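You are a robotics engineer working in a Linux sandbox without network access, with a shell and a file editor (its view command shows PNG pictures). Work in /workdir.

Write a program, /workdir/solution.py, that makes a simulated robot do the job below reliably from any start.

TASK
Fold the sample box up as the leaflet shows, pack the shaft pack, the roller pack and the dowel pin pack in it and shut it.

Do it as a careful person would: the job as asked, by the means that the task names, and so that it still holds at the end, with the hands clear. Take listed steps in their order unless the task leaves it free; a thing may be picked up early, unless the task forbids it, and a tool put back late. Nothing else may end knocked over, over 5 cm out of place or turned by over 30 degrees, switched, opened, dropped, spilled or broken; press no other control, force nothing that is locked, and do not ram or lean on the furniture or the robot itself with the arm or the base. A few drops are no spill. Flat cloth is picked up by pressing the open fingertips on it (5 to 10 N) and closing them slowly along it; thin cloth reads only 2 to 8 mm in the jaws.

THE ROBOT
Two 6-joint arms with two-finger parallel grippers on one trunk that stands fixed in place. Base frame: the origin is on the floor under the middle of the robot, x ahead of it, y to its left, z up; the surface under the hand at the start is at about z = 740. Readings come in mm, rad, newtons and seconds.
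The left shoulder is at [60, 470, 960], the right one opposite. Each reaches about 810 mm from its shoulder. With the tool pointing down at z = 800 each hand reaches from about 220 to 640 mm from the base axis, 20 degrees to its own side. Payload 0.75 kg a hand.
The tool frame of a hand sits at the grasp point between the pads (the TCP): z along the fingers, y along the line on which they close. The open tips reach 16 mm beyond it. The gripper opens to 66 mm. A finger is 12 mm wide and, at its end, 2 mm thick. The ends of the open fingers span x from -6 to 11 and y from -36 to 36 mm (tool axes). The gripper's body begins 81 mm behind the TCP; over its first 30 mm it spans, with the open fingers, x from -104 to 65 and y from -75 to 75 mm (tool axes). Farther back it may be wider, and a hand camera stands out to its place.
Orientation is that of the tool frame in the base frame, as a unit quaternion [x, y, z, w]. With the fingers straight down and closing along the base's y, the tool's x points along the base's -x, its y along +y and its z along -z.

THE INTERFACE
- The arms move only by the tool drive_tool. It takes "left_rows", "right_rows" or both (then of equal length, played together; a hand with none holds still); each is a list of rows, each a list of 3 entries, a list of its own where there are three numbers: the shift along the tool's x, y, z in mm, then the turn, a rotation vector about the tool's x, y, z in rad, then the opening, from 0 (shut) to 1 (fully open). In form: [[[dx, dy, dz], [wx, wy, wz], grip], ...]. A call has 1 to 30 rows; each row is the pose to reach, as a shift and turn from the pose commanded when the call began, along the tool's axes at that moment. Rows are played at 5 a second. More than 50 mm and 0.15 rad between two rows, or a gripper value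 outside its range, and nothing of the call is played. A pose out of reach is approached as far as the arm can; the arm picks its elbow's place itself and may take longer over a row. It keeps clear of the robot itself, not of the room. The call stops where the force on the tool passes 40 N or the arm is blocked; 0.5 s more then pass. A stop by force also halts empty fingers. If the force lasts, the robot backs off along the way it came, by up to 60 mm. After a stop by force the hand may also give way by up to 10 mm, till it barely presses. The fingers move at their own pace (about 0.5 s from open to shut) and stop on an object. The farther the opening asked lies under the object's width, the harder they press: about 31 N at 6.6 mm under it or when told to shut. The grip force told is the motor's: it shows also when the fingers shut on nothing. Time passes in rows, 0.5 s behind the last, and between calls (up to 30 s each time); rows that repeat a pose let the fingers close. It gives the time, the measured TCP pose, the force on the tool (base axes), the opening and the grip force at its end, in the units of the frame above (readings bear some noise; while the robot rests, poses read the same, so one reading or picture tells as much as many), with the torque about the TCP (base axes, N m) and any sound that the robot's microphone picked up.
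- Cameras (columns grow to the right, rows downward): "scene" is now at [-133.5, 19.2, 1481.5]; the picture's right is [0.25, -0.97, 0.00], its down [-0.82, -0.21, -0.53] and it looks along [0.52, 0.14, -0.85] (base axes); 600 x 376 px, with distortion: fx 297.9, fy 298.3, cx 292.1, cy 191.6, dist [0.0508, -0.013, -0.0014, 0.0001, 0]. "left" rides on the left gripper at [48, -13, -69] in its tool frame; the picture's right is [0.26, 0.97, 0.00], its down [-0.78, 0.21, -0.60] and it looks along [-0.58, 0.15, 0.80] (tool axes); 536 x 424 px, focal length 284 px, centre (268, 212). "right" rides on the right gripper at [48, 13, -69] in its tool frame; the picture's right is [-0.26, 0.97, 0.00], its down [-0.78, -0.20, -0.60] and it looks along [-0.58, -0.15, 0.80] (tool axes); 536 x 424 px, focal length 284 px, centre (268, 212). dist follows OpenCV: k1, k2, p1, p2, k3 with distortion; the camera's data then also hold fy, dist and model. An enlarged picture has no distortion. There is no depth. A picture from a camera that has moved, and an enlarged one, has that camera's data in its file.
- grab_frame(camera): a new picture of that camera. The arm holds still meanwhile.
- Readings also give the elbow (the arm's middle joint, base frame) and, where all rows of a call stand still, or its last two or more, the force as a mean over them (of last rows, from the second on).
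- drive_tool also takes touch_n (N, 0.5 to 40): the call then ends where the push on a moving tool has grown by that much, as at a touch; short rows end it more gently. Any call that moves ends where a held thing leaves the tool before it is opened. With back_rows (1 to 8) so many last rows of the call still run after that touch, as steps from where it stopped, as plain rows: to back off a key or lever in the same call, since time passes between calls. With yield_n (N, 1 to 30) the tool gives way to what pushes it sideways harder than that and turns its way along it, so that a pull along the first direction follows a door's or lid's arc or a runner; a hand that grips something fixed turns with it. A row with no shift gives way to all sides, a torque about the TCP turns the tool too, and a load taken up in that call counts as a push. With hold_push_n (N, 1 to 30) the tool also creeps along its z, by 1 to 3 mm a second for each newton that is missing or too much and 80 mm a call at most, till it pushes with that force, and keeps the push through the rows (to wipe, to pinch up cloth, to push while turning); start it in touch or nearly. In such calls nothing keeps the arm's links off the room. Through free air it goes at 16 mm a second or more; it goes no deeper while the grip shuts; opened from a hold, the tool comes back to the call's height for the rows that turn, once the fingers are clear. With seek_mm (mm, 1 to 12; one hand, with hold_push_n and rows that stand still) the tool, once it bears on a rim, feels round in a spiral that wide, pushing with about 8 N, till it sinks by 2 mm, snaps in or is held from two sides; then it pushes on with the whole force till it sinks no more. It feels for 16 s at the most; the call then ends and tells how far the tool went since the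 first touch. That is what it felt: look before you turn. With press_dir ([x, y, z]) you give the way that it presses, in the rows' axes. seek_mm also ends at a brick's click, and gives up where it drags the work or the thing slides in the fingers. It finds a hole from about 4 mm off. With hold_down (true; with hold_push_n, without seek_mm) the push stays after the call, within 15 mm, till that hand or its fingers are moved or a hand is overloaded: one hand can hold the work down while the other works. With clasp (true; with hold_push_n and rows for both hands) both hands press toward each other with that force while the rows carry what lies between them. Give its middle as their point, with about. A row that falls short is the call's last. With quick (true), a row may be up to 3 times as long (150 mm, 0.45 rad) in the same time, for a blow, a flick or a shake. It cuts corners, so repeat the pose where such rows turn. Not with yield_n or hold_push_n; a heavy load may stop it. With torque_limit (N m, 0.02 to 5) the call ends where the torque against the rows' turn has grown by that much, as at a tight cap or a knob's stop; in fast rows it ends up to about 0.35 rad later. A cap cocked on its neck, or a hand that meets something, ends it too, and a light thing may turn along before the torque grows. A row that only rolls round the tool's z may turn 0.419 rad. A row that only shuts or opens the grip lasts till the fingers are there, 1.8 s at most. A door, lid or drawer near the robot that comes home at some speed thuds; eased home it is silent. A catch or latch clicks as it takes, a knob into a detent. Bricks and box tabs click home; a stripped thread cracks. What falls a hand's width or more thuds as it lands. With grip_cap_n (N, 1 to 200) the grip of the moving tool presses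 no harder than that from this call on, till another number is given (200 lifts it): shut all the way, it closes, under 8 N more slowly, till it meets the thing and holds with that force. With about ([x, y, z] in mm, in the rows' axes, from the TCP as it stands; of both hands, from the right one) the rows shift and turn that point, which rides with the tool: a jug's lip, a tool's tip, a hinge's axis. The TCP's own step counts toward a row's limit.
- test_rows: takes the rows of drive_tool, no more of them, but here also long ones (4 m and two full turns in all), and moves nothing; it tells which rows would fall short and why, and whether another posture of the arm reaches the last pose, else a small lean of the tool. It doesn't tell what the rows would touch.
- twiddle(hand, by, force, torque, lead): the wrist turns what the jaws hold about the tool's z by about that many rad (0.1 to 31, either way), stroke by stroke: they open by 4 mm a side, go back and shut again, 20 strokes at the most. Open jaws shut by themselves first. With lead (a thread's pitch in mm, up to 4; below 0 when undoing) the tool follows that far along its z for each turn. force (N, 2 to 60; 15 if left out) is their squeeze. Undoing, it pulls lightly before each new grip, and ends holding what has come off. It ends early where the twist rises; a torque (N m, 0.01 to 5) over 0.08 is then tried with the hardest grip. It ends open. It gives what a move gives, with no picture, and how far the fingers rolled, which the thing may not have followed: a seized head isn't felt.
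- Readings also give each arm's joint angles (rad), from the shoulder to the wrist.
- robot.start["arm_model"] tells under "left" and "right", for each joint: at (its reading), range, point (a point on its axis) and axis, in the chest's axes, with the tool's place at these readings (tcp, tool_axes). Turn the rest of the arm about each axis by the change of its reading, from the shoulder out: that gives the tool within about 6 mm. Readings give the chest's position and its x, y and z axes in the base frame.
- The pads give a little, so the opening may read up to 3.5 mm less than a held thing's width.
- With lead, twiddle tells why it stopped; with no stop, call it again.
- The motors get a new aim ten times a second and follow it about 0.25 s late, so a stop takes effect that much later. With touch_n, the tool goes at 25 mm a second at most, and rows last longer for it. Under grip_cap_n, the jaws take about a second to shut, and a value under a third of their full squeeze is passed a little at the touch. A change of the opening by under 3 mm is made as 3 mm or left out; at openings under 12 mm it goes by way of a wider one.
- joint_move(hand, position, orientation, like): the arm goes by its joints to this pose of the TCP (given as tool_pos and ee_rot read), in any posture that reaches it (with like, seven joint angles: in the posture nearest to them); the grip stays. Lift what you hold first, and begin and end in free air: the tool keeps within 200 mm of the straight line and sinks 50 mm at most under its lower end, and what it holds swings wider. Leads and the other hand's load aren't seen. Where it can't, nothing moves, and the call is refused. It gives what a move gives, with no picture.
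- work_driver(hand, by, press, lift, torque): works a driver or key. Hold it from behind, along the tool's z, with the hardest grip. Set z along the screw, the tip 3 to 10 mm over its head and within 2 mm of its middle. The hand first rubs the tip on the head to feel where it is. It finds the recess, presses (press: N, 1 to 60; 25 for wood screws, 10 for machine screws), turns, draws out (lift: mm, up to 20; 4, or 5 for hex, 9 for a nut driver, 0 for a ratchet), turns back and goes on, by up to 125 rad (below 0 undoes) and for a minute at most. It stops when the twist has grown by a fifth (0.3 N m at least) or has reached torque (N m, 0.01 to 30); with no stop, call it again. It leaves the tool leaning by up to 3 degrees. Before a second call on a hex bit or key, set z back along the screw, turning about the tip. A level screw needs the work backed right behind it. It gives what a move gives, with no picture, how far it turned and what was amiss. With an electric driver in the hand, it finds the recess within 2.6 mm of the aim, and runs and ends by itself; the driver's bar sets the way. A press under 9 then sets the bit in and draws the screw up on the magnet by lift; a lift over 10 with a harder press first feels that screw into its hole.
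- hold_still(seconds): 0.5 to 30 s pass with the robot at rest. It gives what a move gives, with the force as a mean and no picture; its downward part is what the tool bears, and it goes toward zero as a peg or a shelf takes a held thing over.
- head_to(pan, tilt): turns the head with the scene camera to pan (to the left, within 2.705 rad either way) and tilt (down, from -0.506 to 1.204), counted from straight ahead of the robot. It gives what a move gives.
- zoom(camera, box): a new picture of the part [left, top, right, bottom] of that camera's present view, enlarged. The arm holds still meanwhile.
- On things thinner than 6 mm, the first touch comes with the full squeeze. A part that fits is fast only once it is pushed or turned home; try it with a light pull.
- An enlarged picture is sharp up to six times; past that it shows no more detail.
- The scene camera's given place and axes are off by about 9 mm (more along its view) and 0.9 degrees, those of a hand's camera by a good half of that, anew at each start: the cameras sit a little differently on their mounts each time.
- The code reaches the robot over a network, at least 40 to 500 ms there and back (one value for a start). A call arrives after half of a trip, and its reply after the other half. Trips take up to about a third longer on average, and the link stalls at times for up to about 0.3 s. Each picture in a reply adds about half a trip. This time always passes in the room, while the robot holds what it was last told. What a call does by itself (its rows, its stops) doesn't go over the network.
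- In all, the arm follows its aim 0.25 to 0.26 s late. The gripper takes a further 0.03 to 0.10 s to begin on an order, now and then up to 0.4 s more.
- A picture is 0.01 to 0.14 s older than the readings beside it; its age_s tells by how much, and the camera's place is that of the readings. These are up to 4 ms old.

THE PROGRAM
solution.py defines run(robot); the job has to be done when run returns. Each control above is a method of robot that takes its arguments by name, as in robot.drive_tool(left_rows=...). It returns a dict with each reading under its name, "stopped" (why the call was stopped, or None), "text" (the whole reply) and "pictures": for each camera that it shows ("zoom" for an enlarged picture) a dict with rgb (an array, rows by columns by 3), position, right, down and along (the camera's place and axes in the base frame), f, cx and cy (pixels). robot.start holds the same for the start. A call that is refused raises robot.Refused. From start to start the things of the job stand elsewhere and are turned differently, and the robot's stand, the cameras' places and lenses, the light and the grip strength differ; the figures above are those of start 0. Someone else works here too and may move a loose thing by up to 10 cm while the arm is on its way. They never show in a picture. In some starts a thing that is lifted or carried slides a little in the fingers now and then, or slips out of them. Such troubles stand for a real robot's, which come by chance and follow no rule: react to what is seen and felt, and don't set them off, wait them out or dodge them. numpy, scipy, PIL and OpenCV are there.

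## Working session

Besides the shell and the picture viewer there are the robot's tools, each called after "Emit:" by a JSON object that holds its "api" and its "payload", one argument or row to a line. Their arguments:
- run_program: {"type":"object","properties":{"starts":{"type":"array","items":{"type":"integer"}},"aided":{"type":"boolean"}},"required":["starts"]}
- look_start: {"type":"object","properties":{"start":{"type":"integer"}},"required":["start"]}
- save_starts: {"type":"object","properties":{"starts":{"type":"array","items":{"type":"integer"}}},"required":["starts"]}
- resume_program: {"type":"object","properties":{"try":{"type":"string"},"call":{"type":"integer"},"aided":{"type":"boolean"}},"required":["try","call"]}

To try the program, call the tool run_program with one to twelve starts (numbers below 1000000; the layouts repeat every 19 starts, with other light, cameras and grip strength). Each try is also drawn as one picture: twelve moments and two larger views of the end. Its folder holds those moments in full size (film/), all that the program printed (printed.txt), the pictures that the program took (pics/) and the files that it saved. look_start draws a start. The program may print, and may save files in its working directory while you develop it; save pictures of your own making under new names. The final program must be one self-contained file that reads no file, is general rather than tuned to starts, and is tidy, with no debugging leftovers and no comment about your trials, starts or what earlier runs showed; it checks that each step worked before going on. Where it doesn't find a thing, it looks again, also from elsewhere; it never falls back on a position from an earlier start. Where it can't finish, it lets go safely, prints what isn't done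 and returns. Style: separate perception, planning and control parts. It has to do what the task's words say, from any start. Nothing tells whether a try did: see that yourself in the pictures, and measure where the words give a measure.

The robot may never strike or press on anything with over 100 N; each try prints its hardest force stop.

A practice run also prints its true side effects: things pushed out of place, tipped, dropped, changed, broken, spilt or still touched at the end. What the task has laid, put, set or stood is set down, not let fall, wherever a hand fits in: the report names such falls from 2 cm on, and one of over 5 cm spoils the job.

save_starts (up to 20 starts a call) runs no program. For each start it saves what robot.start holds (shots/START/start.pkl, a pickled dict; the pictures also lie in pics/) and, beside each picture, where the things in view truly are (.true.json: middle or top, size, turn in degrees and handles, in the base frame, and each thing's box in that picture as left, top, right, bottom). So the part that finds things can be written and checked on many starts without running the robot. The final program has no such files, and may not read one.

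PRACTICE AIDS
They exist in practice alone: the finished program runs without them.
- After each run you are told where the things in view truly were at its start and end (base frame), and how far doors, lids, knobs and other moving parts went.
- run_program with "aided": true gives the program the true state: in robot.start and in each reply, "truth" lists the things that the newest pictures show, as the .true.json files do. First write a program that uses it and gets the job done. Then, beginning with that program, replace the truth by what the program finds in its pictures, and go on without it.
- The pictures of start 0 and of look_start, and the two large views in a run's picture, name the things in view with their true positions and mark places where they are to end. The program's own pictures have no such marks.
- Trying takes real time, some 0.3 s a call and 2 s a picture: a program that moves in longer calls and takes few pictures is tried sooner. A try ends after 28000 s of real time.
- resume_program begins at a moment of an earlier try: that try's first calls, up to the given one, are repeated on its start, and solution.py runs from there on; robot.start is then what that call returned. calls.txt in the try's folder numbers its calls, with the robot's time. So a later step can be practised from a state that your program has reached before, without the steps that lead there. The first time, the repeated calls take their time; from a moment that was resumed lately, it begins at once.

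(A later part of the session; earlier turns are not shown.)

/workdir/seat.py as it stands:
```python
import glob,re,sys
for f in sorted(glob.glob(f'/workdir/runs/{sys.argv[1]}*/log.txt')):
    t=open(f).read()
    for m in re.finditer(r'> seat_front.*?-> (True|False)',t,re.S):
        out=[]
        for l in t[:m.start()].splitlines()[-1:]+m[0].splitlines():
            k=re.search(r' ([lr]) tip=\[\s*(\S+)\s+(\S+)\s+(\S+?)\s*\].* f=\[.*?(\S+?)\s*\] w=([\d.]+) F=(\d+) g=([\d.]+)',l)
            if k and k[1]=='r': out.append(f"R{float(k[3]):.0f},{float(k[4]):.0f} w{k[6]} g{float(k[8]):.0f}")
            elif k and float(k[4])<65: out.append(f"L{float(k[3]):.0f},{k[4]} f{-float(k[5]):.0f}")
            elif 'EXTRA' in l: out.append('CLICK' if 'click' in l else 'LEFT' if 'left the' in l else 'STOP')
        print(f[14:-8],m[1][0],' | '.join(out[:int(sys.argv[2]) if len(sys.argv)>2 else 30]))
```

```bash
cd /workdir; for r in 061 062; do python3 seat.py $r 26 | sed -E 's/ \| /|/g; s/[RL]-[0-9]+,//g' | cut -c1-330; done
```

```text
061_start32 T 28 w10.5 g26|27 w8.2 g17|61.4 f6|61. f16|10 w8.8 g16|CLICK|59.2 f22|10 w8.8 g17
061_start38 T 25 w11.5 g20|24 w8.5 g11|61.4 f6|61.2 f16|11 w9.8 g4|59.6 f22|11 w9.4 g3|CLICK|62. f-9|11 w9.4 g3
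061_start39 T 25 w9.5 g15|24 w8.4 g16|62. f8|61.7 f16|24 w9.7 g1|LEFT|LEFT|60.4 f23|60.4 f23|60.4 f23|24 w8.4 g28|60.2 f27|24 w8.4 g28|STOP|62.4 f-9|24 w8.4 g28|STOP|60.9 f-7|24 w8.4 g28|STOP|60.9 f-6|24 w8.4 g28|24 w8.6 g17|61.2 f6|60.9 f15|CLICK
061_start40 T 25 w8.7 g19|25 w8.3 g17|61.8 f8|61.7 f16|10 w9.8 g0|60.2 f22|10 w9.4 g2|CLICK|59.6 f27|10 w9.4 g3
061_start41 T 25 w8.5 g15|24 w8.3 g15|59.6 f6|59.5 f14|11 w9.9 g1|57.7 f21|CLICK|11 w9.7 g1
061_start42 T 25 w8.5 g17|25 w8.2 g16|60.6 f6|60.3 f15|25 w12.5 g0|LEFT|59.4 f22|59.4 f22|25 w8.2 g31|59.3 f25|25 w8.2 g31|59.2 f29|25 w8.2 g31|STOP|61.7 f-6|26 w8.2 g30|STOP|60.6 f-6|25 w8.2 g31|25 w8.5 g16|64.9 f-4|60.2 f6|60.1 f16|CLICK|23 w9.8 g2
061_start44 T 26 w9.0 g15|25 w8.6 g14|59.4 f7|59.3 f17|25 w9.4 g2|57.7 f21|CLICK|25 w9.4 g2
061_start45 T 26 w12.2 g12|24 w8.5 g10|60.2 f6|59.7 f15|14 w9.3 g2|CLICK|58.3 f23|13 w9.3 g3
062_start32 T 26 w8.8 g16|25 w8.2 g15|60.4 f5|60.1 f13|25 w13.6 g1|25 w8.5 g19|58.9 f21|58.9 f25|STOP|61.3 f31|56.3 f32|STOP|STOP|62 w66.0 g0|160 w66.0 g0|244 w66.0 g0|L52,23.1 f-2|L52,8.4 f15|95 w66.0 g0|70 w66.0 g0|LEFT|L49,8.4 f15|21 w13.9 g1|21 w8.2 g19|21 w8.2 g19|60.5 f5
062_start43 T 26 w9.6 g18|26 w8.4 g16|61.9 f7|62. f17|22 w13.6 g1|22 w8.6 g14|61.3 f22|61.3 f27|STOP|63.9 f-10|STOP|61.4 f-6|STOP|61. f-5|22 w8.6 g15|61.2 f8|61.5 f18|CLICK|15 w12.6 g0|15 w8.8 g14
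062_start46 T 24 w8.1 g23|24 w8.1 g22|STOP|57.7 f8|57.7 f17|24 w13.3 g0|26 w9.1 g20|57. f23|STOP|59.1 f31|59.1 f27|STOP|STOP|57 w66.0 g0|152 w66.0 g0|243 w66.0 g0|L53,22.4 f1|L53,8.5 f16|96 w66.0 g0|71 w66.0 g0|69 w66.0 g0|70 w66.0 g0|70 w66.0 g0|20 w15.5 g2|19 w8.1 g24|19 w8.2 g24
062_start47 T 24 w8.4 g18|24 w8.4 g18|60.4 f4|60.4 f16|27 w12.6 g0|27 w10.2 g3|59.7 f22|59.7 f26|STOP|62.2 f-10|STOP|59.6 f-7|STOP|59.6 f-8|27 w8.6 g17|60.1 f6|59.7 f18|CLICK|20 w12.6 g0|19 w8.6 g17
062_start48 T 27 w9.2 g20|26 w8.3 g18|58.8 f6|58.8 f17|24 w13.4 g0|24 w10.4 g5|58.4 f19|58.3 f25|STOP|61. f-10|STOP|58.8 f-6|STOP|58.7 f-6|24 w8.5 g18|58.8 f5|58.6 f16|21 w12.5 g0|21 w9.6 g2|CLICK|57.5 f22
062_start49 T 24 w8.6 g20|24 w8.3 g19|57.3 f3|57.3 f16|22 w13.3 g0|22 w9.4 g2|55.8 f21|CLICK|55.4 f25
062_start50 F 24 w8.5 g16|24 w8.5 g15|62.1 f6|61.6 f15|23 w13.6 g0|23 w9.2 g14|60.8 f22|STOP|63.2 f30|62.6 f28|23 w8.7 g12|19 w13.1 g2|19 w13.1 g2|18 w8.5 g14|12 w11.5 g1|12 w9.0 g5
062_start50 T 19 w8.3 g16|19 w8.5 g16|61.9 f7|61.1 f15|18 w13.6 g0|18 w8.7 g15|CLICK|59.7 f22
062_start52 T 25 w8.6 g21|24 w8.3 g20|58.3 f3|58.2 f14|22 w13.5 g0|22 w9.9 g4|57. f21|STOP|60. f29|58.8 f30|STOP|STOP|70 w66.0 g0|171 w66.0 g0|244 w66.0 g0|L51,22.3 f1|L50,8.7 f14|94 w66.0 g0|91 w66.0 g0|92 w66.0 g0|68 w66.0 g0|69 w66.0 g0|20 w16.1 g0|19 w8.1 g23|19 w8.3 g23|58.4 f6
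062_start53 T 29 w12.5 g17|27 w8.4 g14|58.4 f3|58.1 f15|26 w12.8 g0|26 w11.0 g4|57.9 f21|57.9 f26|STOP|59.5 f-9|STOP|57.2 f-6|STOP|56.9 f-7|26 w8.6 g16|57.4 f6|57.7 f18|CLICK|18 w13.0 g0|18 w9.2 g3
062_start54 F 26 w8.4 g18|26 w8.4 g18|58.7 f5|58.6 f15|23 w13.5 g0|23 w10.3 g4|57.8 f21|57.7 f25|STOP|60.5 f-10|STOP|58.5 f30|39.7 f31|23 w8.4 g16|STOP|17 w12.7 g1|15 w8.1 g22|15 w8.1 g22|6 w11.3 g2|6 w8.9 g6
062_start54 T 20 w8.1 g20|20 w8.1 g20|59.2 f3|59.1 f13|19 w13.5 g0|19 w11.1 g2|58.2 f19|STOP|61.1 f28|61.2 f30|STOP|STOP|STOP|61 w65.9 g0|162 w65.9 g0|244 w65.9 g0|L52,22.7 f-5|L52,8.3 f15|95 w65.9 g0|71 w65.9 g0|69 w65.9 g0|71 w65.9 g0|69 w65.9 g0|LEFT|L50,8.4 f17|20 w14.6 g1
062_start55 F 24 w11.8 g13|23 w8.4 g11|59.7 f4|59.3 f17|22 w12.5 g0|23 w10.6 g2|58.8 f21|58.8 f25|STOP|60.8 f29|57.9 f31|23 w8.4 g12|16 w12.9 g1|15 w8.7 g16|15 w8.4 g12|5 w12.9 g0|3 w9.9 g4
062_start55 F 20 w8.4 g11|20 w8.4 g11|60.1 f5|59.6 f16|18 w13.3 g2|18 w12.9 g2|59.1 f21|STOP|61.4 f28|62.2 f31|19 w8.4 g11|22 w13.3 g1|22 w13.3 g2|22 w8.7 g13|23 w12.2 g2|24 w10.6 g4
062_start55 F 20 w8.4 g11|19 w8.4 g13|59.7 f6|59.6 f17|18 w12.5 g1|18 w9.9 g8|59.2 f21|59.3 f25|STOP|61.5 f30|60.2 f33|STOP|18 w8.4 g12|8 w13.3 g2|8 w13.3 g2|7 w8.4 g13|3 w12.9 g1|3 w12.5 g4
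062_start55 F 20 w8.4 g13|20 w8.4 g13|59.9 f7|59.8 f16|19 w12.5 g1|19 w10.6 g1|59.3 f20|59.2 f25|STOP|59.5 f31|60.8 f34|19 w8.4 g15|18 w12.2 g1|18 w12.2 g2|17 w8.4 g16|16 w13.7 g1|16 w11.0 g3
062_start55 F 20 w8.4 g12|20 w8.4 g13|59.8 f4|59.6 f15|20 w12.5 g0|20 w11.4 g4|59. f23|STOP|61.6 f30|59.7 f27|22 w8.4 g12|20 w13.3 g1|20 w13.3 g2|20 w8.4 g14|16 w11.8 g1|16 w9.9 g4
062_start55 F 20 w8.4 g13|20 w8.4 g15|60. f8|59.6 f16|19 w12.9 g1|18 w12.5 g3|59.2 f23|59.2 f25|STOP|61.4 f-9|STOP|59.3 f30|59.5 f40|18 w8.7 g12|STOP|16 w12.9 g1|14 w8.4 g15|14 w8.4 g14|10 w11.8 g2|10 w9.5 g4
062_start55 F 20 w8.4 g14|19 w8.4 g14|59.8 f6|59.7 f16|18 w13.7 g0|18 w10.6 g3|59.1 f23|59.1 f26|59.1 f28|STOP|61.4 f30|59.8 f41|20 w8.4 g16|19 w13.7 g1|19 w13.7 g1|18 w8.4 g15|18 w11.8 g2|17 w9.9 g4
062_start55 F 19 w8.4 g12|19 w8.4 g12|59.9 f4|59.6 f16|18 w12.5 g1|18 w9.9 g8|59.4 f22|59.4 f26|STOP|61.6 f30|60.3 f33|39.2 f31|18 w8.7 g11|14 w13.3 g2|14 w13.3 g1|14 w8.4 g13|11 w12.2 g2|11 w9.9 g4
062_start55 T 19 w8.4 g11|19 w8.4 g11|59.8 f6|59.3 f16|16 w13.3 g2|17 w8.7 g10|58.9 f22|58.7 f27|STOP|60.6 f-7|CLICK|58.1 f28
062_start56 T 31 w13.7 g17|24 w8.3 g13|60.4 f5|60. f17|20 w12.6 g1|20 w9.7 g8|59.6 f23|59.6 f27|59.5 f30|CLICK|58. f33
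```

```bash
cd /workdir && cat src/vision.py
```

```text
def without_cast(rgb):
    """The picture with its greys made neutral."""
    few = rgb[::4, ::4]
    grey = few[(few.min(-1) > 0.8 * few.max(-1)) & (few.max(-1) > 45)]
    return rgb / np.median(grey / grey.mean(1, keepdims=True), 0) if len(grey) > 300 else rgb


class Camera:
    """A picture with its lens and its pose (camera frame: x right, y down, z along the view)."""

    def __init__(self, picture):
        self.rgb, self.hand, self.q = picture["rgb"], None, None
        axes = np.column_stack([picture["right"], picture["down"], picture["along"]])
        self.T = pose(Rotation.from_matrix(axes).as_matrix(), picture["position"])
        self.f = np.array([picture["f"], picture.get("fy", picture["f"])])
        self.c = np.array([picture["cx"], picture["cy"]])
        self.dist = picture.get("dist")
        self.size = np.array(self.rgb.shape[1::-1])
        self.smooth = without_cast(cv2.GaussianBlur(self.rgb.astype(np.float32), (0, 0), 0.7))
        self.brown = self.smooth[..., 0] - self.smooth[..., 2]
        self.blocked = np.zeros(self.rgb.shape[:2], np.uint8)

    def pixels(self, q):
        """Pixels of points given in the camera frame."""
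        n = q[..., :2] / np.maximum(q[..., 2:], 1.0)
        if self.dist is not None:
            k1, k2, p1, p2, k3 = self.dist
            x, y = n[..., 0], n[..., 1]
            r2 = np.minimum(x * x + y * y, 2.5)
            g = 1 + k1 * r2 + k2 * r2 ** 2 + k3 * r2 ** 3
            n = np.stack([x * g + 2 * p1 * x * y + p2 * (r2 + 2 * x * x), y * g + p1 * (r2 + 2 * y * y) + 2 * p2 * x * y], -1)
        return n * self.f + self.c - 0.5

    def project(self, points, T=None):
        return self.pixels(apply(inv(self.T if T is None else T), points))

    def on_level(self, px, T, z):
        """The points at height z that these pixels show."""
        K = np.array([[self.f[0], 0, self.c[0] - 0.5], [0, self.f[1], self.c[1] - 0.5], [0, 0, 1]])
        n = cv2.undistortPoints(np.asarray(px, float)[:, None], K, None if self.dist is None else np.array(self.dist, float))[:, 0]
        rays = np.pad(n, ((0, 0), (0, 1)), constant_values=1) @ T[:3, :3].T
        return T[:3, 3] + rays * (z - T[2, 3]) / np.minimum(rays[:, 2:], -0.05)

    def outline(self, q):
        """The outline in the picture of a convex body, its corners given in the camera frame."""
        near = 8.0
        front, rear = q[q[:, 2] >= near], q[q[:, 2] < near]
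        if not len(front):
            return np.full((3, 1, 2), -100, np.int32)
        cuts = [a + (b - a) * (a[2] - near) / (a[2] - b[2]) for a in front for b in rear]
        return cv2.convexHull(np.clip(np.round(self.pixels(np.vstack([front] + cuts))), -2e4, 2e4).astype(np.int32))

    def block(self, q, grow):
        """Marks a convex body as hiding what lies behind it."""
        hull = self.outline(q)
        cv2.fillConvexPoly(self.blocked, hull, 1)
        cv2.polylines(self.blocked, [hull], True, 1, 2 * int(grow) + 1)

    def open_at(self, px):
        """Which of these pixels lie in the picture with nothing in the way."""
        return (px > 3).all(-1) & (px < self.size - 4).all(-1) & (sample(self.blocked, np.atleast_2d(px)[None])[0] == 0)


def sample(image, px):
    px = np.asarray(px, np.float32)
    return cv2.remap(image, px[..., 0], px[..., 1], cv2.INTER_LINEAR, borderMode=cv2.BORDER_REPLICATE)


def delta(x):
    return pose(rot(x[3:6]), x[:3])


def edge_strength(brown, px, normal, reach, width):
    """How much the card's colour ends at each offset along the normals: rows of values from 0 to 1."""
    offsets = np.arange(-reach - width, reach + width + 0.01, 0.5)
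    along = normal[:, ::-1] * [1, -1]
    spots = px[:, None] + offsets[None, :, None] * normal[:, None]
    profile = sum(sample(brown, spots + k * along[:, None]) for k in (-1.5, 0, 1.5)) / 3
    n = int(2 * width)
    total = np.cumsum(np.pad(profile, ((0, 0), (1, 0))), 1)
    means = (total[:, n:] - total[:, :-n]) / n
    inside, outside = means[:, :-n - 1], means[:, n + 1:]
    return offsets[n:-n], np.clip((inside - outside) / (np.abs(inside) + 14), 0, 1) * np.clip(inside / 18, 0, 1)


def card_colour(rgb):
    """1 where a pixel has the card's colour, -1 where it is grey."""
    return np.clip(((rgb[..., 0] - rgb[..., 2]) / (rgb.max(-1) + 8) - 0.2) * 10, -1, 1)


def silhouette(cam, T, frames):
    """The pixels that the card covers, seen by the camera at T in the box frame."""
    mask, to_camera = np.zeros_like(cam.blocked), inv(T)
    for name, frame in frames.items():
        cv2.fillConvexPoly(mask, cam.outline(apply(to_camera @ frame, PANELS[name].corners)), 1)
    return mask


def rim_contrast(cam, T, frames, panel):
    """Mean contrast across a panel's raised cut edges, where the camera would see them against other card."""
    own = (RIM_PANEL == panel) & RIM_CUT
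    points = apply(frames[panel], RIM_POINT[own] + UP * CARD / 2)
    px = cam.project(points, T)
    along = cam.project(points + RIM_ALONG[own] @ frames[panel][:3, :3].T, T) - px
    length = np.linalg.norm(along, axis=1, keepdims=True) + 1e-9
    scale = cam.f[0] / np.maximum(apply(inv(T), points)[:, 2:], 25)
    across = along[:, ::-1] * [1, -1] / length * scale
    profile = sample(cam.smooth, px[:, None] + np.linspace(-4, 4, 17)[:, None] * across[:, None])
    red = profile[:, 2:-2, 0] + 12
    contrast = np.minimum(1 - red.min(1) / red.max(1), 0.35) * (card_colour(profile[:, [0, -1]]).min(1) > 0)
    weight = (length / scale)[:, 0] * cam.open_at(px) * (points[:, 2] > 15) * ~hidden_by_card(T[:3, 3], points, RIM_PANEL[own], frames)
    return float(contrast @ weight / (weight.sum() + 2))


def rim_points(frames, index, flat):
    """Where places on the flat blank, belonging to these rim samples, are in the box frame."""
    F = np.array(list(frames.values()))[RIM_INDEX[index]]
    return np.einsum("nij,nj->ni", F[:, :3, :3], flat) + F[:, :3, 3]


def visible_rim(cam, T, frames):
    """The rim samples that the camera (at T in the box frame) sees against the table.

    Gives their indices, their places on the flat blank, their pixels, their normals in the picture and their weights."""
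    eye, every = T[:3, 3], slice(None)
    low, high = (rim_points(frames, every, RIM_POINT + UP * z) for z in (0, CARD))
    facing = ((eye - low) * (high - low)).sum(1) / CARD / np.linalg.norm(eye - low, axis=1)
    flat = RIM_POINT + np.outer(facing > 0, UP * CARD)
    points = rim_points(frames, every, flat)
    depth, px = apply(inv(T), points)[:, 2:], cam.project(points, T)
    along, out = (cam.project(rim_points(frames, every, flat + step), T) - px for step in (RIM_ALONG, RIM_OUT))
    length = np.linalg.norm(along, axis=1, keepdims=True) + 1e-9
    normal = along[:, ::-1] * [1, -1] / length
    normal *= np.sign((normal * out).sum(1, keepdims=True))
    beyond = px + normal * (4.5 * cam.f[0] / np.maximum(depth, 25) + 1)
    far, near = sample(silhouette(cam, T, frames), [beyond, px + 2 * normal]) == 0
    bare = np.where(RIM_CUT, far | (RIM_PANEL == "base"), far & near)
    index = np.flatnonzero((np.abs(facing) > 0.12) & (depth[:, 0] > 25) & cam.open_at(px) & bare)
    index = index[~hidden_by_card(eye, points[index], RIM_PANEL[index], frames)]
    return index, flat[index], px[index], normal[index], np.minimum(length[index, 0] * 1.25, 1.0)


def fit_rim(cam, state, root, scales=(5, 3, 2, 1.3, 1.0, 1.0)):
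    """Fits y (prior: zero, covariance root @ root.T) so that the model's rim meets the card's edges in the picture.

    state(y) gives the camera's pose in the box frame and the crease angles."""
    size = len(root)
    unit_steps = np.linalg.norm(root, axis=1) * 0.01
    z = np.zeros(size)
    for scale in (None,) + tuple(scales):
        y = root @ z
        T, angles = state(y)
        frames = fold(angles)
        index, flat, px, normal, share = visible_rim(cam, T, frames)
        if len(index) < 8:
            return None
        columns = []
        for k, h in enumerate(unit_steps):
            moved, bent = state(y + np.eye(size)[k] * h)
            nudged = cam.project(rim_points(frames if bent == angles else fold(bent), index, flat), moved)
            columns.append(((nudged - px) * normal).sum(1) / h)
        J = np.column_stack(columns) @ root
        if scale is None:
            reach = int(np.clip(2.5 * np.percentile(np.linalg.norm(J, axis=1), 90), 12, 80))
            z = search_rim(J, share, *edge_strength(cam.brown, px, normal, reach, 2.5))
            continue
        offsets, strength = edge_strength(cam.brown, px, normal, math.ceil(3 * scale), 1.5 if scale < 3 else 2.5)
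        step = np.zeros(size)
        for _ in range(5):
            p = strength ** 3 * np.exp(-0.5 * ((offsets - (J @ step)[:, None]) / scale) ** 2)
            mass = p.sum(1)
            target = (p * offsets).sum(1) / (mass + 1e-9)
            hit = share * mass / (mass + 0.02)
            H = J.T @ (J * hit[:, None]) / (2 * scale ** 2) + np.eye(size)
            step = np.linalg.solve(H, J.T @ (hit * target) / (2 * scale ** 2) - z)
        z = z + step
    return dict(y=root @ z, cov=root @ np.linalg.inv(H) @ root.T, surprise=float(z @ z), score=hit.sum() / share.sum(), count=hit.sum())


def search_rim(J, share, offsets, strength):
    """Evolves random guesses (in units of the prior's spread) toward the best overall match."""
    size, rng = J.shape[1], np.random.default_rng(0)
    guesses = np.vstack([np.zeros(size), rng.normal(size=(1500, size))])
    rows = np.arange(len(J))
    for blur in (12, 8, 5, 3, 2):
        kernel = np.exp(-0.5 * (np.arange(-4 * blur, 4 * blur + 1) / (2.0 * blur)) ** 2)
        wide = np.pad(strength, ((0, 0), (4 * blur, 4 * blur)))
        field = np.max([wide[:, k:k + len(offsets)] * w for k, w in list(enumerate(kernel))[::max(1, blur // 3)]], 0)
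        field[:, [0, -1]] = 0
        columns = np.clip(np.round((guesses @ J.T - offsets[0]) * 2).astype(int), 0, len(offsets) - 1)
        merit = np.minimum(field, 0.5)[rows, columns] @ share - 0.25 * (guesses ** 2).sum(1)
        best = guesses[np.argsort(-merit)[:40]]
        width = np.linalg.cholesky(np.linalg.inv(J.T @ J / len(J) / (0.7 * blur) ** 2 * size / 2 + 4 * np.eye(size)))
        guesses = np.vstack([best, best[rng.integers(0, 40, 900) * rng.integers(0, 41, 900) // 40] + rng.normal(size=(900, size)) @ width.T])
    return best[0]


class World:
    """One Kalman filter over the box's pose, its creases, the arms' joint offsets and the cameras' mounts."""

    BOX, SCENE = slice(0, 6), slice(6, 12)
    ARM = {"left": slice(12, 25), "right": slice(25, 38)}
    FOLDS = slice(38, 38 + len(CREASES))

    def __init__(self):
        arm = [0.012, 0.012, 0.012, 0.035, 0.035, 0.045] + [4.0] * 3 + [0.007] * 3 + [0.004]
        spread = [300, 300, 0.1, 2e-4, 2e-4, 1.0] + [7, 7, 10, 0.012, 0.012, 0.012] + arm + arm + [0.05] * len(CREASES)
        self.x = np.zeros(len(spread))
        self.P = np.diag(np.square(spread))
        self.x[:3] = 400, 0, TABLE
        self.packs, self.leaflet, self.table_end = {}, None, None

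    def box(self, x=None):
        x = self.x if x is None else x
        return pose(rot(UP * x[5]) @ rot([x[3], x[4], 0]), x[:3])

    def angles(self, x=None):
        return dict(zip(CREASES, (self.x if x is None else x)[self.FOLDS].tolist()))

    def at(self, u, v, z=0.0):
        return apply(self.box(), (u, v, z))

    def floor(self, x, y):
        """Height of what lies flat at a place: the card, or else the table."""
        spot = apply(inv(self.box()), [(x, y, TABLE + CARD / 2)])
        return TABLE + CARD * (card_distance(spot, self.angles()) < 1)

    def angle(self, crease):
        return self.angles()[crease]

    def sigma(self, crease):
        k = self.FOLDS.start + CREASES.index(crease)
        return math.sqrt(self.P[k, k])

    def reset(self, k, value, spread):
        self.x[k] = value
        self.P[k, :] = self.P[:, k] = 0
        self.P[k, k] = spread ** 2

    def expect(self, **creases):
        """Sets what is believed of creases that were moved: name=(degrees, spread)."""
        for name, (value, spread) in creases.items():
            self.reset(self.FOLDS.start + CREASES.index(name), value, spread)

    def place(self, T, mm, degrees):
        """Sets what is believed of the box's pose after it may have moved."""
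        for k, value, spread in ((0, T[0, 3], mm), (1, T[1, 3], mm), (5, math.atan2(T[1, 0], T[0, 0]), math.radians(degrees))):
            self.reset(k, value, spread)

    def nudge(self, mm=2.0, degrees=1.0):
        self.place(self.box(), mm, degrees)

    def joint_error(self, hand, q, x=None):
        """What has to be added to the joint readings to get the true angles."""
        p = (self.x if x is None else x)[self.ARM[hand]]
        error = p[:6].copy()
        error[1] += p[12] * (0.75 * math.sin(q[1] + CRANK) + 0.35 * math.sin(q[1] + q[2]) - 0.85)
        return error

    def tool(self, hand, q, read, x=None):
        """True tool pose from the joint angles and the tool pose that were read."""
        return forward(hand, q + self.joint_error(hand, q, x))[0] @ inv(forward(hand, q)[0]) @ read

    def camera(self, cam, x=None):
        x = self.x if x is None else x
        if cam.hand is None:
            return cam.T @ delta(x[self.SCENE])
        return self.tool(cam.hand, cam.q, cam.T, x) @ delta(x[self.ARM[cam.hand]][6:12])

    def guess_ear(self, cam, ear):
        """An ear shows against other card only: takes the angle at which its cut edges show best."""
        T, angles = inv(self.box()) @ self.camera(cam), self.angles()
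        self.expect(**{ear: (max(range(-48, 125, 4), key=lambda a: rim_contrast(cam, T, fold({**angles, ear: a}), ear)), 5)})

    def guess_shape(self, cam, shapes):
        """Takes the one of these sets of crease angles whose outline covers the card's colour best, unless the expected one does about as well."""
        T, angles = inv(self.box()) @ self.camera(cam), self.angles()
        card = card_colour(cam.smooth) * (cam.blocked == 0)

        def cover(shape):
            return card[silhouette(cam, T, fold({**angles, **shape})) > 0].sum()

        best = max(shapes, key=cover)
        if cover(best) < cover({}) + 0.02 * abs(cover({})):
            best = {crease: angles[crease] for crease in best}
        self.expect(**{crease: (angle, max(self.sigma(crease), 7)) for crease, angle in best.items()})

    def see_box(self, cam):
        """Fits the box in a picture and takes the result in, if enough of the rim was found."""
        T0, angles = inv(self.box()) @ self.camera(cam), self.x[self.FOLDS].copy()
        free = np.flatnonzero(np.diag(self.P)[self.FOLDS] > 0.01)

        def observed(x):
            D = inv(T0) @ inv(self.box(x)) @ self.camera(cam, x)
            return np.r_[D[:3, 3], rotvec(D[:3, :3]), (x[self.FOLDS] - angles)[free]]

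        def state(y):
            bent = angles.copy()
            bent[free] += y[6:]
            return T0 @ delta(y), dict(zip(CREASES, bent.tolist()))

        H = self.jacobian(observed)
        noise = [0.5] * 3 + [0.0015] * 3 if cam.hand else [0.3] * 3 + [0.0004] * 3
        S = H @ self.P @ H.T + np.diag(np.square(noise + [0.3] * len(free)))
        fit = fit_rim(cam, state, np.linalg.cholesky(S))
        if fit is None or fit["score"] < 0.57 or fit["count"] < 25 or fit["surprise"] > 70:
            return None
        K = self.P @ H.T @ np.linalg.inv(S)
        self.x = self.x + K @ fit["y"]
        self.P = self.P - K @ (S - fit["cov"]) @ K.T
        self.P = (self.P + self.P.T) / 2
        return fit

    def touch(self, hand, q, read, y):
        """Takes in that the fingertip at this y of the tool stands on the flat card, unless it is too far from it for that."""
        tips = cuboid(-6, 9.5, y, y, TIP, TIP)

        def height(x):
            return apply(self.tool(hand, q, read, x), tips)[:, 2:].min(0) - TABLE - CARD

        if abs(height(self.x)[0]) < 10:
            H = self.jacobian(height)
            K = self.P @ H.T / (H @ self.P @ H.T + 0.5)
            self.x, self.P = self.x - K @ height(self.x), self.P - K @ H @ self.P

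    def jacobian(self, function):
        base = function(self.x)
        return np.column_stack([(function(self.x + step) - base) / 1e-4 for step in np.eye(len(self.x)) * 1e-4])
```

```bash
cd /workdir && cat src/survey.py src/eyes.py
```

```text
class TopView:
    """A picture laid onto the table: rows run along x, columns along y."""

    PITCH, ORIGIN = 4.0, np.array([120.0, -640.0])

    def __init__(self, cam, T):
        self.eye = T[:3, 3]
        x, y = np.meshgrid(np.arange(self.ORIGIN[0], 880, self.PITCH), np.arange(self.ORIGIN[1], 800, self.PITCH), indexing="ij")
        px = cam.project(np.stack([x, y, np.full_like(x, TABLE)], -1), T)
        self.x, self.y = x, y
        self.seen = (px > 0).all(-1) & (px < cam.size - 1).all(-1) & (sample(cam.blocked, px) == 0)
        self.rgb = sample(cam.smooth, px)
        self.value = self.rgb.max(-1)
        self.grey = self.rgb.min(-1) > 0.8 * self.value
        self.table_value = np.median(self.value[self.seen & self.grey & (x < 600) & (np.abs(y) < 400)])

    def shadow(self, points):
        """Where points hide the table from the camera."""
        return (self.eye + (points - self.eye) * (TABLE - self.eye[2]) / (points[:, 2:] - self.eye[2]))[:, :2]

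    def find_box(self, angles, near, radius, yaws):
        """Slides the outline of the box, folded as given, over the card-coloured area. Gives its pose and a score up to 1."""
        card = np.where(self.y > self.find_table_end(), card_colour(self.rgb), -1) * self.seen
        frames, half, best = fold(angles), 96, (None, -np.inf)
        for yaw in yaws:
            shape = np.zeros((2 * half + 1, 2 * half + 1), np.uint8)
            for name, panel in PANELS.items():
                spots = self.shadow(apply(on_table(*near, yaw) @ frames[name], panel.corners)) - near
                cv2.fillConvexPoly(shape, cv2.convexHull(np.round(spots[:, ::-1] / self.PITCH + half).astype(np.int32)), 1)
            ring = cv2.dilate(shape, np.ones((13, 13))) - shape
            score = cv2.filter2D(card.astype(np.float32), -1, shape / shape.sum() - ring / ring.sum(), borderType=cv2.BORDER_CONSTANT) / 2
            score[np.hypot(self.x - near[0], self.y - near[1]) > radius] = -1
            k = np.unravel_index(score.argmax(), score.shape)
            if score[k] > best[1]:
                best = on_table(self.x[k], self.y[k], yaw), float(score[k])
        return best

    def find_leaflet(self):
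        """The ends of the foot of the big white sheet that stands behind the work, or None."""
        white = (self.seen & self.grey & (self.value > 1.45 * self.table_value)).astype(np.uint8)
        white = cv2.morphologyEx(cv2.morphologyEx(white, cv2.MORPH_CLOSE, np.ones((3, 3))), cv2.MORPH_OPEN, np.ones((3, 3)))
        count, labels, stats, _ = cv2.connectedComponentsWithStats(white)
        big = [k for k in range(1, count) if stats[k, cv2.CC_STAT_WIDTH] * self.PITCH > 250]
        if not big:
            return None
        sheet = labels == max(big, key=lambda k: stats[k, cv2.CC_STAT_AREA])
        hull = cv2.convexHull(np.column_stack([self.x[sheet], self.y[sheet]]).astype(np.float32))
        hull = cv2.approxPolyDP(hull, 7, True)[:, 0].astype(float)
        edges = zip(hull, np.roll(hull, -1, 0))
        return np.array(max(edges, key=lambda e: (e[0][1] - e[1][1]) ** 3 / np.sum((e[0] - e[1]) ** 2)))

    def find_table_end(self):
        """The y at which the table ends on the right."""
        band = (self.x[:, 0] > 280) & (self.x[:, 0] < 700)
        plain = (self.grey & (self.value > 0.62 * self.table_value))[band].sum(0) / np.maximum(self.seen[band].sum(0), 1)
        y = self.y[0]
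        off = (y < -200) & (plain < 0.35)
        return float(y[off].max()) if off.any() else float(y[0])


PACKS = {"shaft pack": (164.0, 24.0, 24.0), "roller pack": (86.0, 30.0, 28.0), "dowel pin pack": (70.0, 44.0, 20.0)}


def pack_colour(name, rgb):
    """Which pixels have this pack's colour: the shaft's is blue, the rollers' yellow and the dowel pins' green."""
    r, g, b = np.moveaxis(rgb, -1, 0)
    if name == "shaft pack":
        return b - np.maximum(r, g) > 0.18 * b + 3
    if name == "roller pack":
        return (g - b > 0.3 * r + 3) & (g - b > 0.63 * (r - b)) & (r > g)
    return g - np.maximum(r, b) > 0.08 * g + 2


class Pack:
    """A pack as it lies: the pose of the middle of its underside (x along its length), and its length, width and height."""

    def __init__(self, pose, size, match=1.0, seen=1.0):
        self.pose, self.size, self.match, self.seen = pose, np.array(size), match, seen

    def corners(self):
        length, width, height = self.size
        return apply(self.pose, cuboid(-length / 2, length / 2, -width / 2, width / 2, 0, height))

    def distance(self, points):
        q = np.abs(apply(inv(self.pose), points) - UP * self.size[2] / 2) - self.size / 2
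        return np.linalg.norm(np.maximum(q, 0), axis=-1) + np.minimum(q.max(-1), 0)


def pack_patches(cam, name):
    """Outlines of the biggest patches of a pack's colour, each with the white label that it frames."""
    def hull_of(mask):
        return cv2.convexHull(np.argwhere(mask)[:, ::-1].astype(np.int32))

    rgb, free = cam.smooth, cam.blocked == 0
    value = rgb.max(-1)
    grey = free & (rgb.min(-1) > 0.75 * value)
    white = grey & (value > 1.5 * np.median(value[grey]))
    _, whites = cv2.connectedComponents(white.astype(np.uint8))
    areas = np.bincount(whites.ravel())
    colour = pack_colour(name, rgb) & free
    solid = cv2.morphologyEx(colour.astype(np.uint8), cv2.MORPH_OPEN, np.ones((2, 2)))
    count, groups = cv2.connectedComponents(cv2.dilate(solid, np.ones((9, 9))))
    for k in 1 + np.argsort(-np.bincount((groups * solid).ravel(), minlength=count)[1:])[:4]:
        own = (groups == k) & (solid > 0)
        inside = cv2.fillConvexPoly(np.zeros_like(solid), hull_of(own), 1) > 0
        label = white & (np.bincount(whites[inside], minlength=len(areas)) > 0.15 * areas)[whites]
        yield hull_of(own | label | colour & (cv2.dilate(label.astype(np.uint8), np.ones((9, 9))) > 0))


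def find_pack(cam, T, name, floor):
    """Fits the pack's outline to the patches of its colour. floor(x, y) gives the height of what it would lie on."""
    length, width, height = PACKS[name]
    found = []
    for hull in pack_patches(cam, name):
        spots = cam.on_level(hull[:, 0], T, TABLE + height / 2)
        centre, sides, angle = cv2.minAreaRect(spots[:, :2].astype(np.float32))
        if not (150 < centre[0] < 800 and abs(centre[1]) < 700 and 0.4 * length < max(sides) < length + 70):
            continue
        patch = cv2.fillConvexPoly(np.zeros_like(cam.blocked), hull, 1)
        start = (*centre, angle + 90 * (sides[1] > sides[0]))
        for size, favour in (((length, width, height), 0.06), ((length, height, width), 0.0))[:1 + (width != height)]:
            pack = fit_pack(cam, T, patch, size, start, floor(*centre))
            found.append((pack.match * min(pack.seen + 0.3, 1) + favour, pack))
    best = max(found, key=lambda f: f[0], default=(0, None))[1]
    return best if best and best.match > 0.75 else None


def fit_pack(cam, T, patch, size, start, level):
    x, y, w, h = cv2.boundingRect(patch)
    rim = max(w, h) // 2 + 10
    window = np.s_[y:y + h + 2 * rim, x:x + w + 2 * rim]
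    weight = np.pad((2.0 * patch - 1) * (cam.blocked == 0), rim)[window].astype(np.float32)

    def lying(p):
        return Pack(pose(rot(UP * math.radians(p[2])), (p[0], p[1], level)), size)

    def outline(p):
        px = np.clip(cam.project(lying(p).corners(), T) - (x - rim, y - rim), -3000, 3000)
        return cv2.fillConvexPoly(np.zeros(weight.shape, np.uint8), cv2.convexHull((px * 16).astype(np.int32)), 255, cv2.LINE_AA, 4)

    def cost(p):
        return -float(outline(p).ravel() @ weight.ravel())

    tries = [minimize(cost, p, method="Nelder-Mead", options=dict(initial_simplex=np.vstack([p, p + np.diag([6.0, 6.0, 10.0])]), xatol=0.2, fatol=1e9))
             for p in (np.add(start, (0, 0, a)) for a in (0, -25, 25))]
    best = min(tries, key=lambda t: t.fun).x
    pack, inside = lying(best), outline(best) > 127
    pack.match = (inside & (weight > 0)).sum() / ((inside & (weight < 0)) | (weight > 0)).sum()
    pack.seen = (inside & (weight != 0)).sum() / max(inside.sum(), 1)
    return pack


class Eyes:
    """Takes pictures and brings the world up to date with them."""

    PACK_AREAS = (cuboid(200, 640, -400, 130, TABLE, TABLE), cuboid(200, 700, -600, -130, TABLE, TABLE), cuboid(200, 700, -150, 350, TABLE, TABLE))

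    def __init__(self, robot, world, control):
        self.robot, self.world, self.control, self.scene = robot, world, control, None

    def picture(self, name, box=None):
        """A new picture, with the parts that the robot itself hides marked."""
        reply = self.robot.zoom(camera=name, box=box) if box else self.robot.grab_frame(camera=name)
        cam = Camera(reply["pictures"]["zoom" if box else name])
        if name in HANDS:
            cam.hand, cam.q = name, self.control.arms[name].q.copy()
        to_camera = inv(self.world.camera(cam))
        for hand, arm in self.control.arms.items():
            tool = to_camera @ self.control.tool(hand)
            grow = cam.f[0] * (0.035 if hand == name else 0.012)
            for side in (1, -1):
                cam.block(apply(tool, finger_corners(side, arm.width)), grow)
            if hand != name:
                for body in HAND_BODY:
                    cam.block(apply(tool, body), grow)
                elbow, wrist = forward(hand, arm.q)[1][2:4]
                for link in ((SHOULDER[hand], elbow), (elbow, wrist)):
                    cam.block(apply(to_camera, np.vstack([end + cuboid(-32, 32, -32, 32, -32, 32) for end in link])), grow)
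        if name == "scene":
            cam.block(apply(to_camera, TRUNK_PLATE), 3)
        return cam

    def overview(self):
        self.scene = self.picture("scene")
        return TopView(self.scene, self.world.camera(self.scene))

    def close_up(self, points):
        """An enlarged scene picture that takes in these points."""
        px, size = self.scene.project(points, self.world.camera(self.scene)), self.scene.size
        half = size / 2 * np.clip(((px.max(0) - px.min(0) + 16) / size).max(), 0.2, 1.0)
        middle = np.clip((px.max(0) + px.min(0)) / 2, half, size - half)
        return self.picture("scene", [int(c) for c in (*(middle - half), *(middle + half))])

    def box_picture(self, name):
        if name in HANDS:
            return self.picture(name)
        frames = fold(self.world.angles())
        return self.close_up(np.vstack([apply(self.world.box() @ frames[n], p.corners) for n, p in PANELS.items()]))

    def see_box(self, name, shapes=(), ear=None):
        """Fits the box in a new picture. It may have one of the shapes instead of the expected one, and the ear may stand anywhere."""
        W, cam = self.world, self.box_picture(name)
        before = W.x.copy(), W.P.copy()
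        if shapes:
            W.guess_shape(cam, shapes)
        if ear:
            W.guess_ear(cam, ear)
        if W.see_box(cam):
            return True
        W.x, W.P = before
        return False

    def find_box(self, shapes, anywhere=False):
        """Looks for the box with the scene camera, round its last place or all over the table."""
        W, known, view = self.world, self.world.box(), self.overview()
        radius, spread = (1000, 180) if anywhere else (200, 40)
        yaws = yaw_of(known) + np.arange(-spread, spread, 2.5)
        finds = [view.find_box({**W.angles(), **shape}, known[:2, 3], radius, yaws) for shape in ({}, *shapes)]
        for T in (max(finds, key=lambda find: find[1])[0], known):
            W.place(T, 14, 3)
            if self.see_box("scene", shapes):
                return True
        return False

    def see_room(self):
        view = self.overview()
        self.world.leaflet, self.world.table_end = view.find_leaflet(), view.find_table_end()

    def note_pack(self, cam, name):
        """Looks for a pack in a picture. Walls of the box that stand before its last known place may hide part of it."""
        W, blocked = self.world, cam.blocked.copy()
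        T, known = W.camera(cam), W.packs.get(name)
        for panel, frame in fold(W.angles()).items():
            frame = W.box() @ frame
            if known and abs(frame[2, 2]) < 0.7 and apply(inv(frame), [T[:3, 3], known.pose[:3, 3]])[:, 2].prod() < 0:
                cam.block(apply(inv(T) @ frame, PANELS[panel].corners), 2)
        pack = find_pack(cam, T, name, W.floor)
        cam.blocked = blocked
        if pack and pack.seen > 0.25:
            W.packs[name] = pack
            return pack
        return None

    def still_there(self, name):
        """Whether the right hand, just over a pack, sees it where it was."""
        known = self.world.packs[name]
        pack = self.note_pack(self.picture("right"), name)
        if pack and gap(pack.pose, known.pose)[0] < 9 and abs(pack.pose[:3, 0] @ known.pose[:3, 1]) < 0.17:
            self.world.packs[name] = known
            return True
        return False

    def see_packs(self, names):
        """Looks for packs with the scene camera; gives those that it didn't find."""
        for area in self.PACK_AREAS:
            if names:
                cam = self.close_up(area)
                names = [name for name in names if not self.note_pack(cam, name)]
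        return names
```

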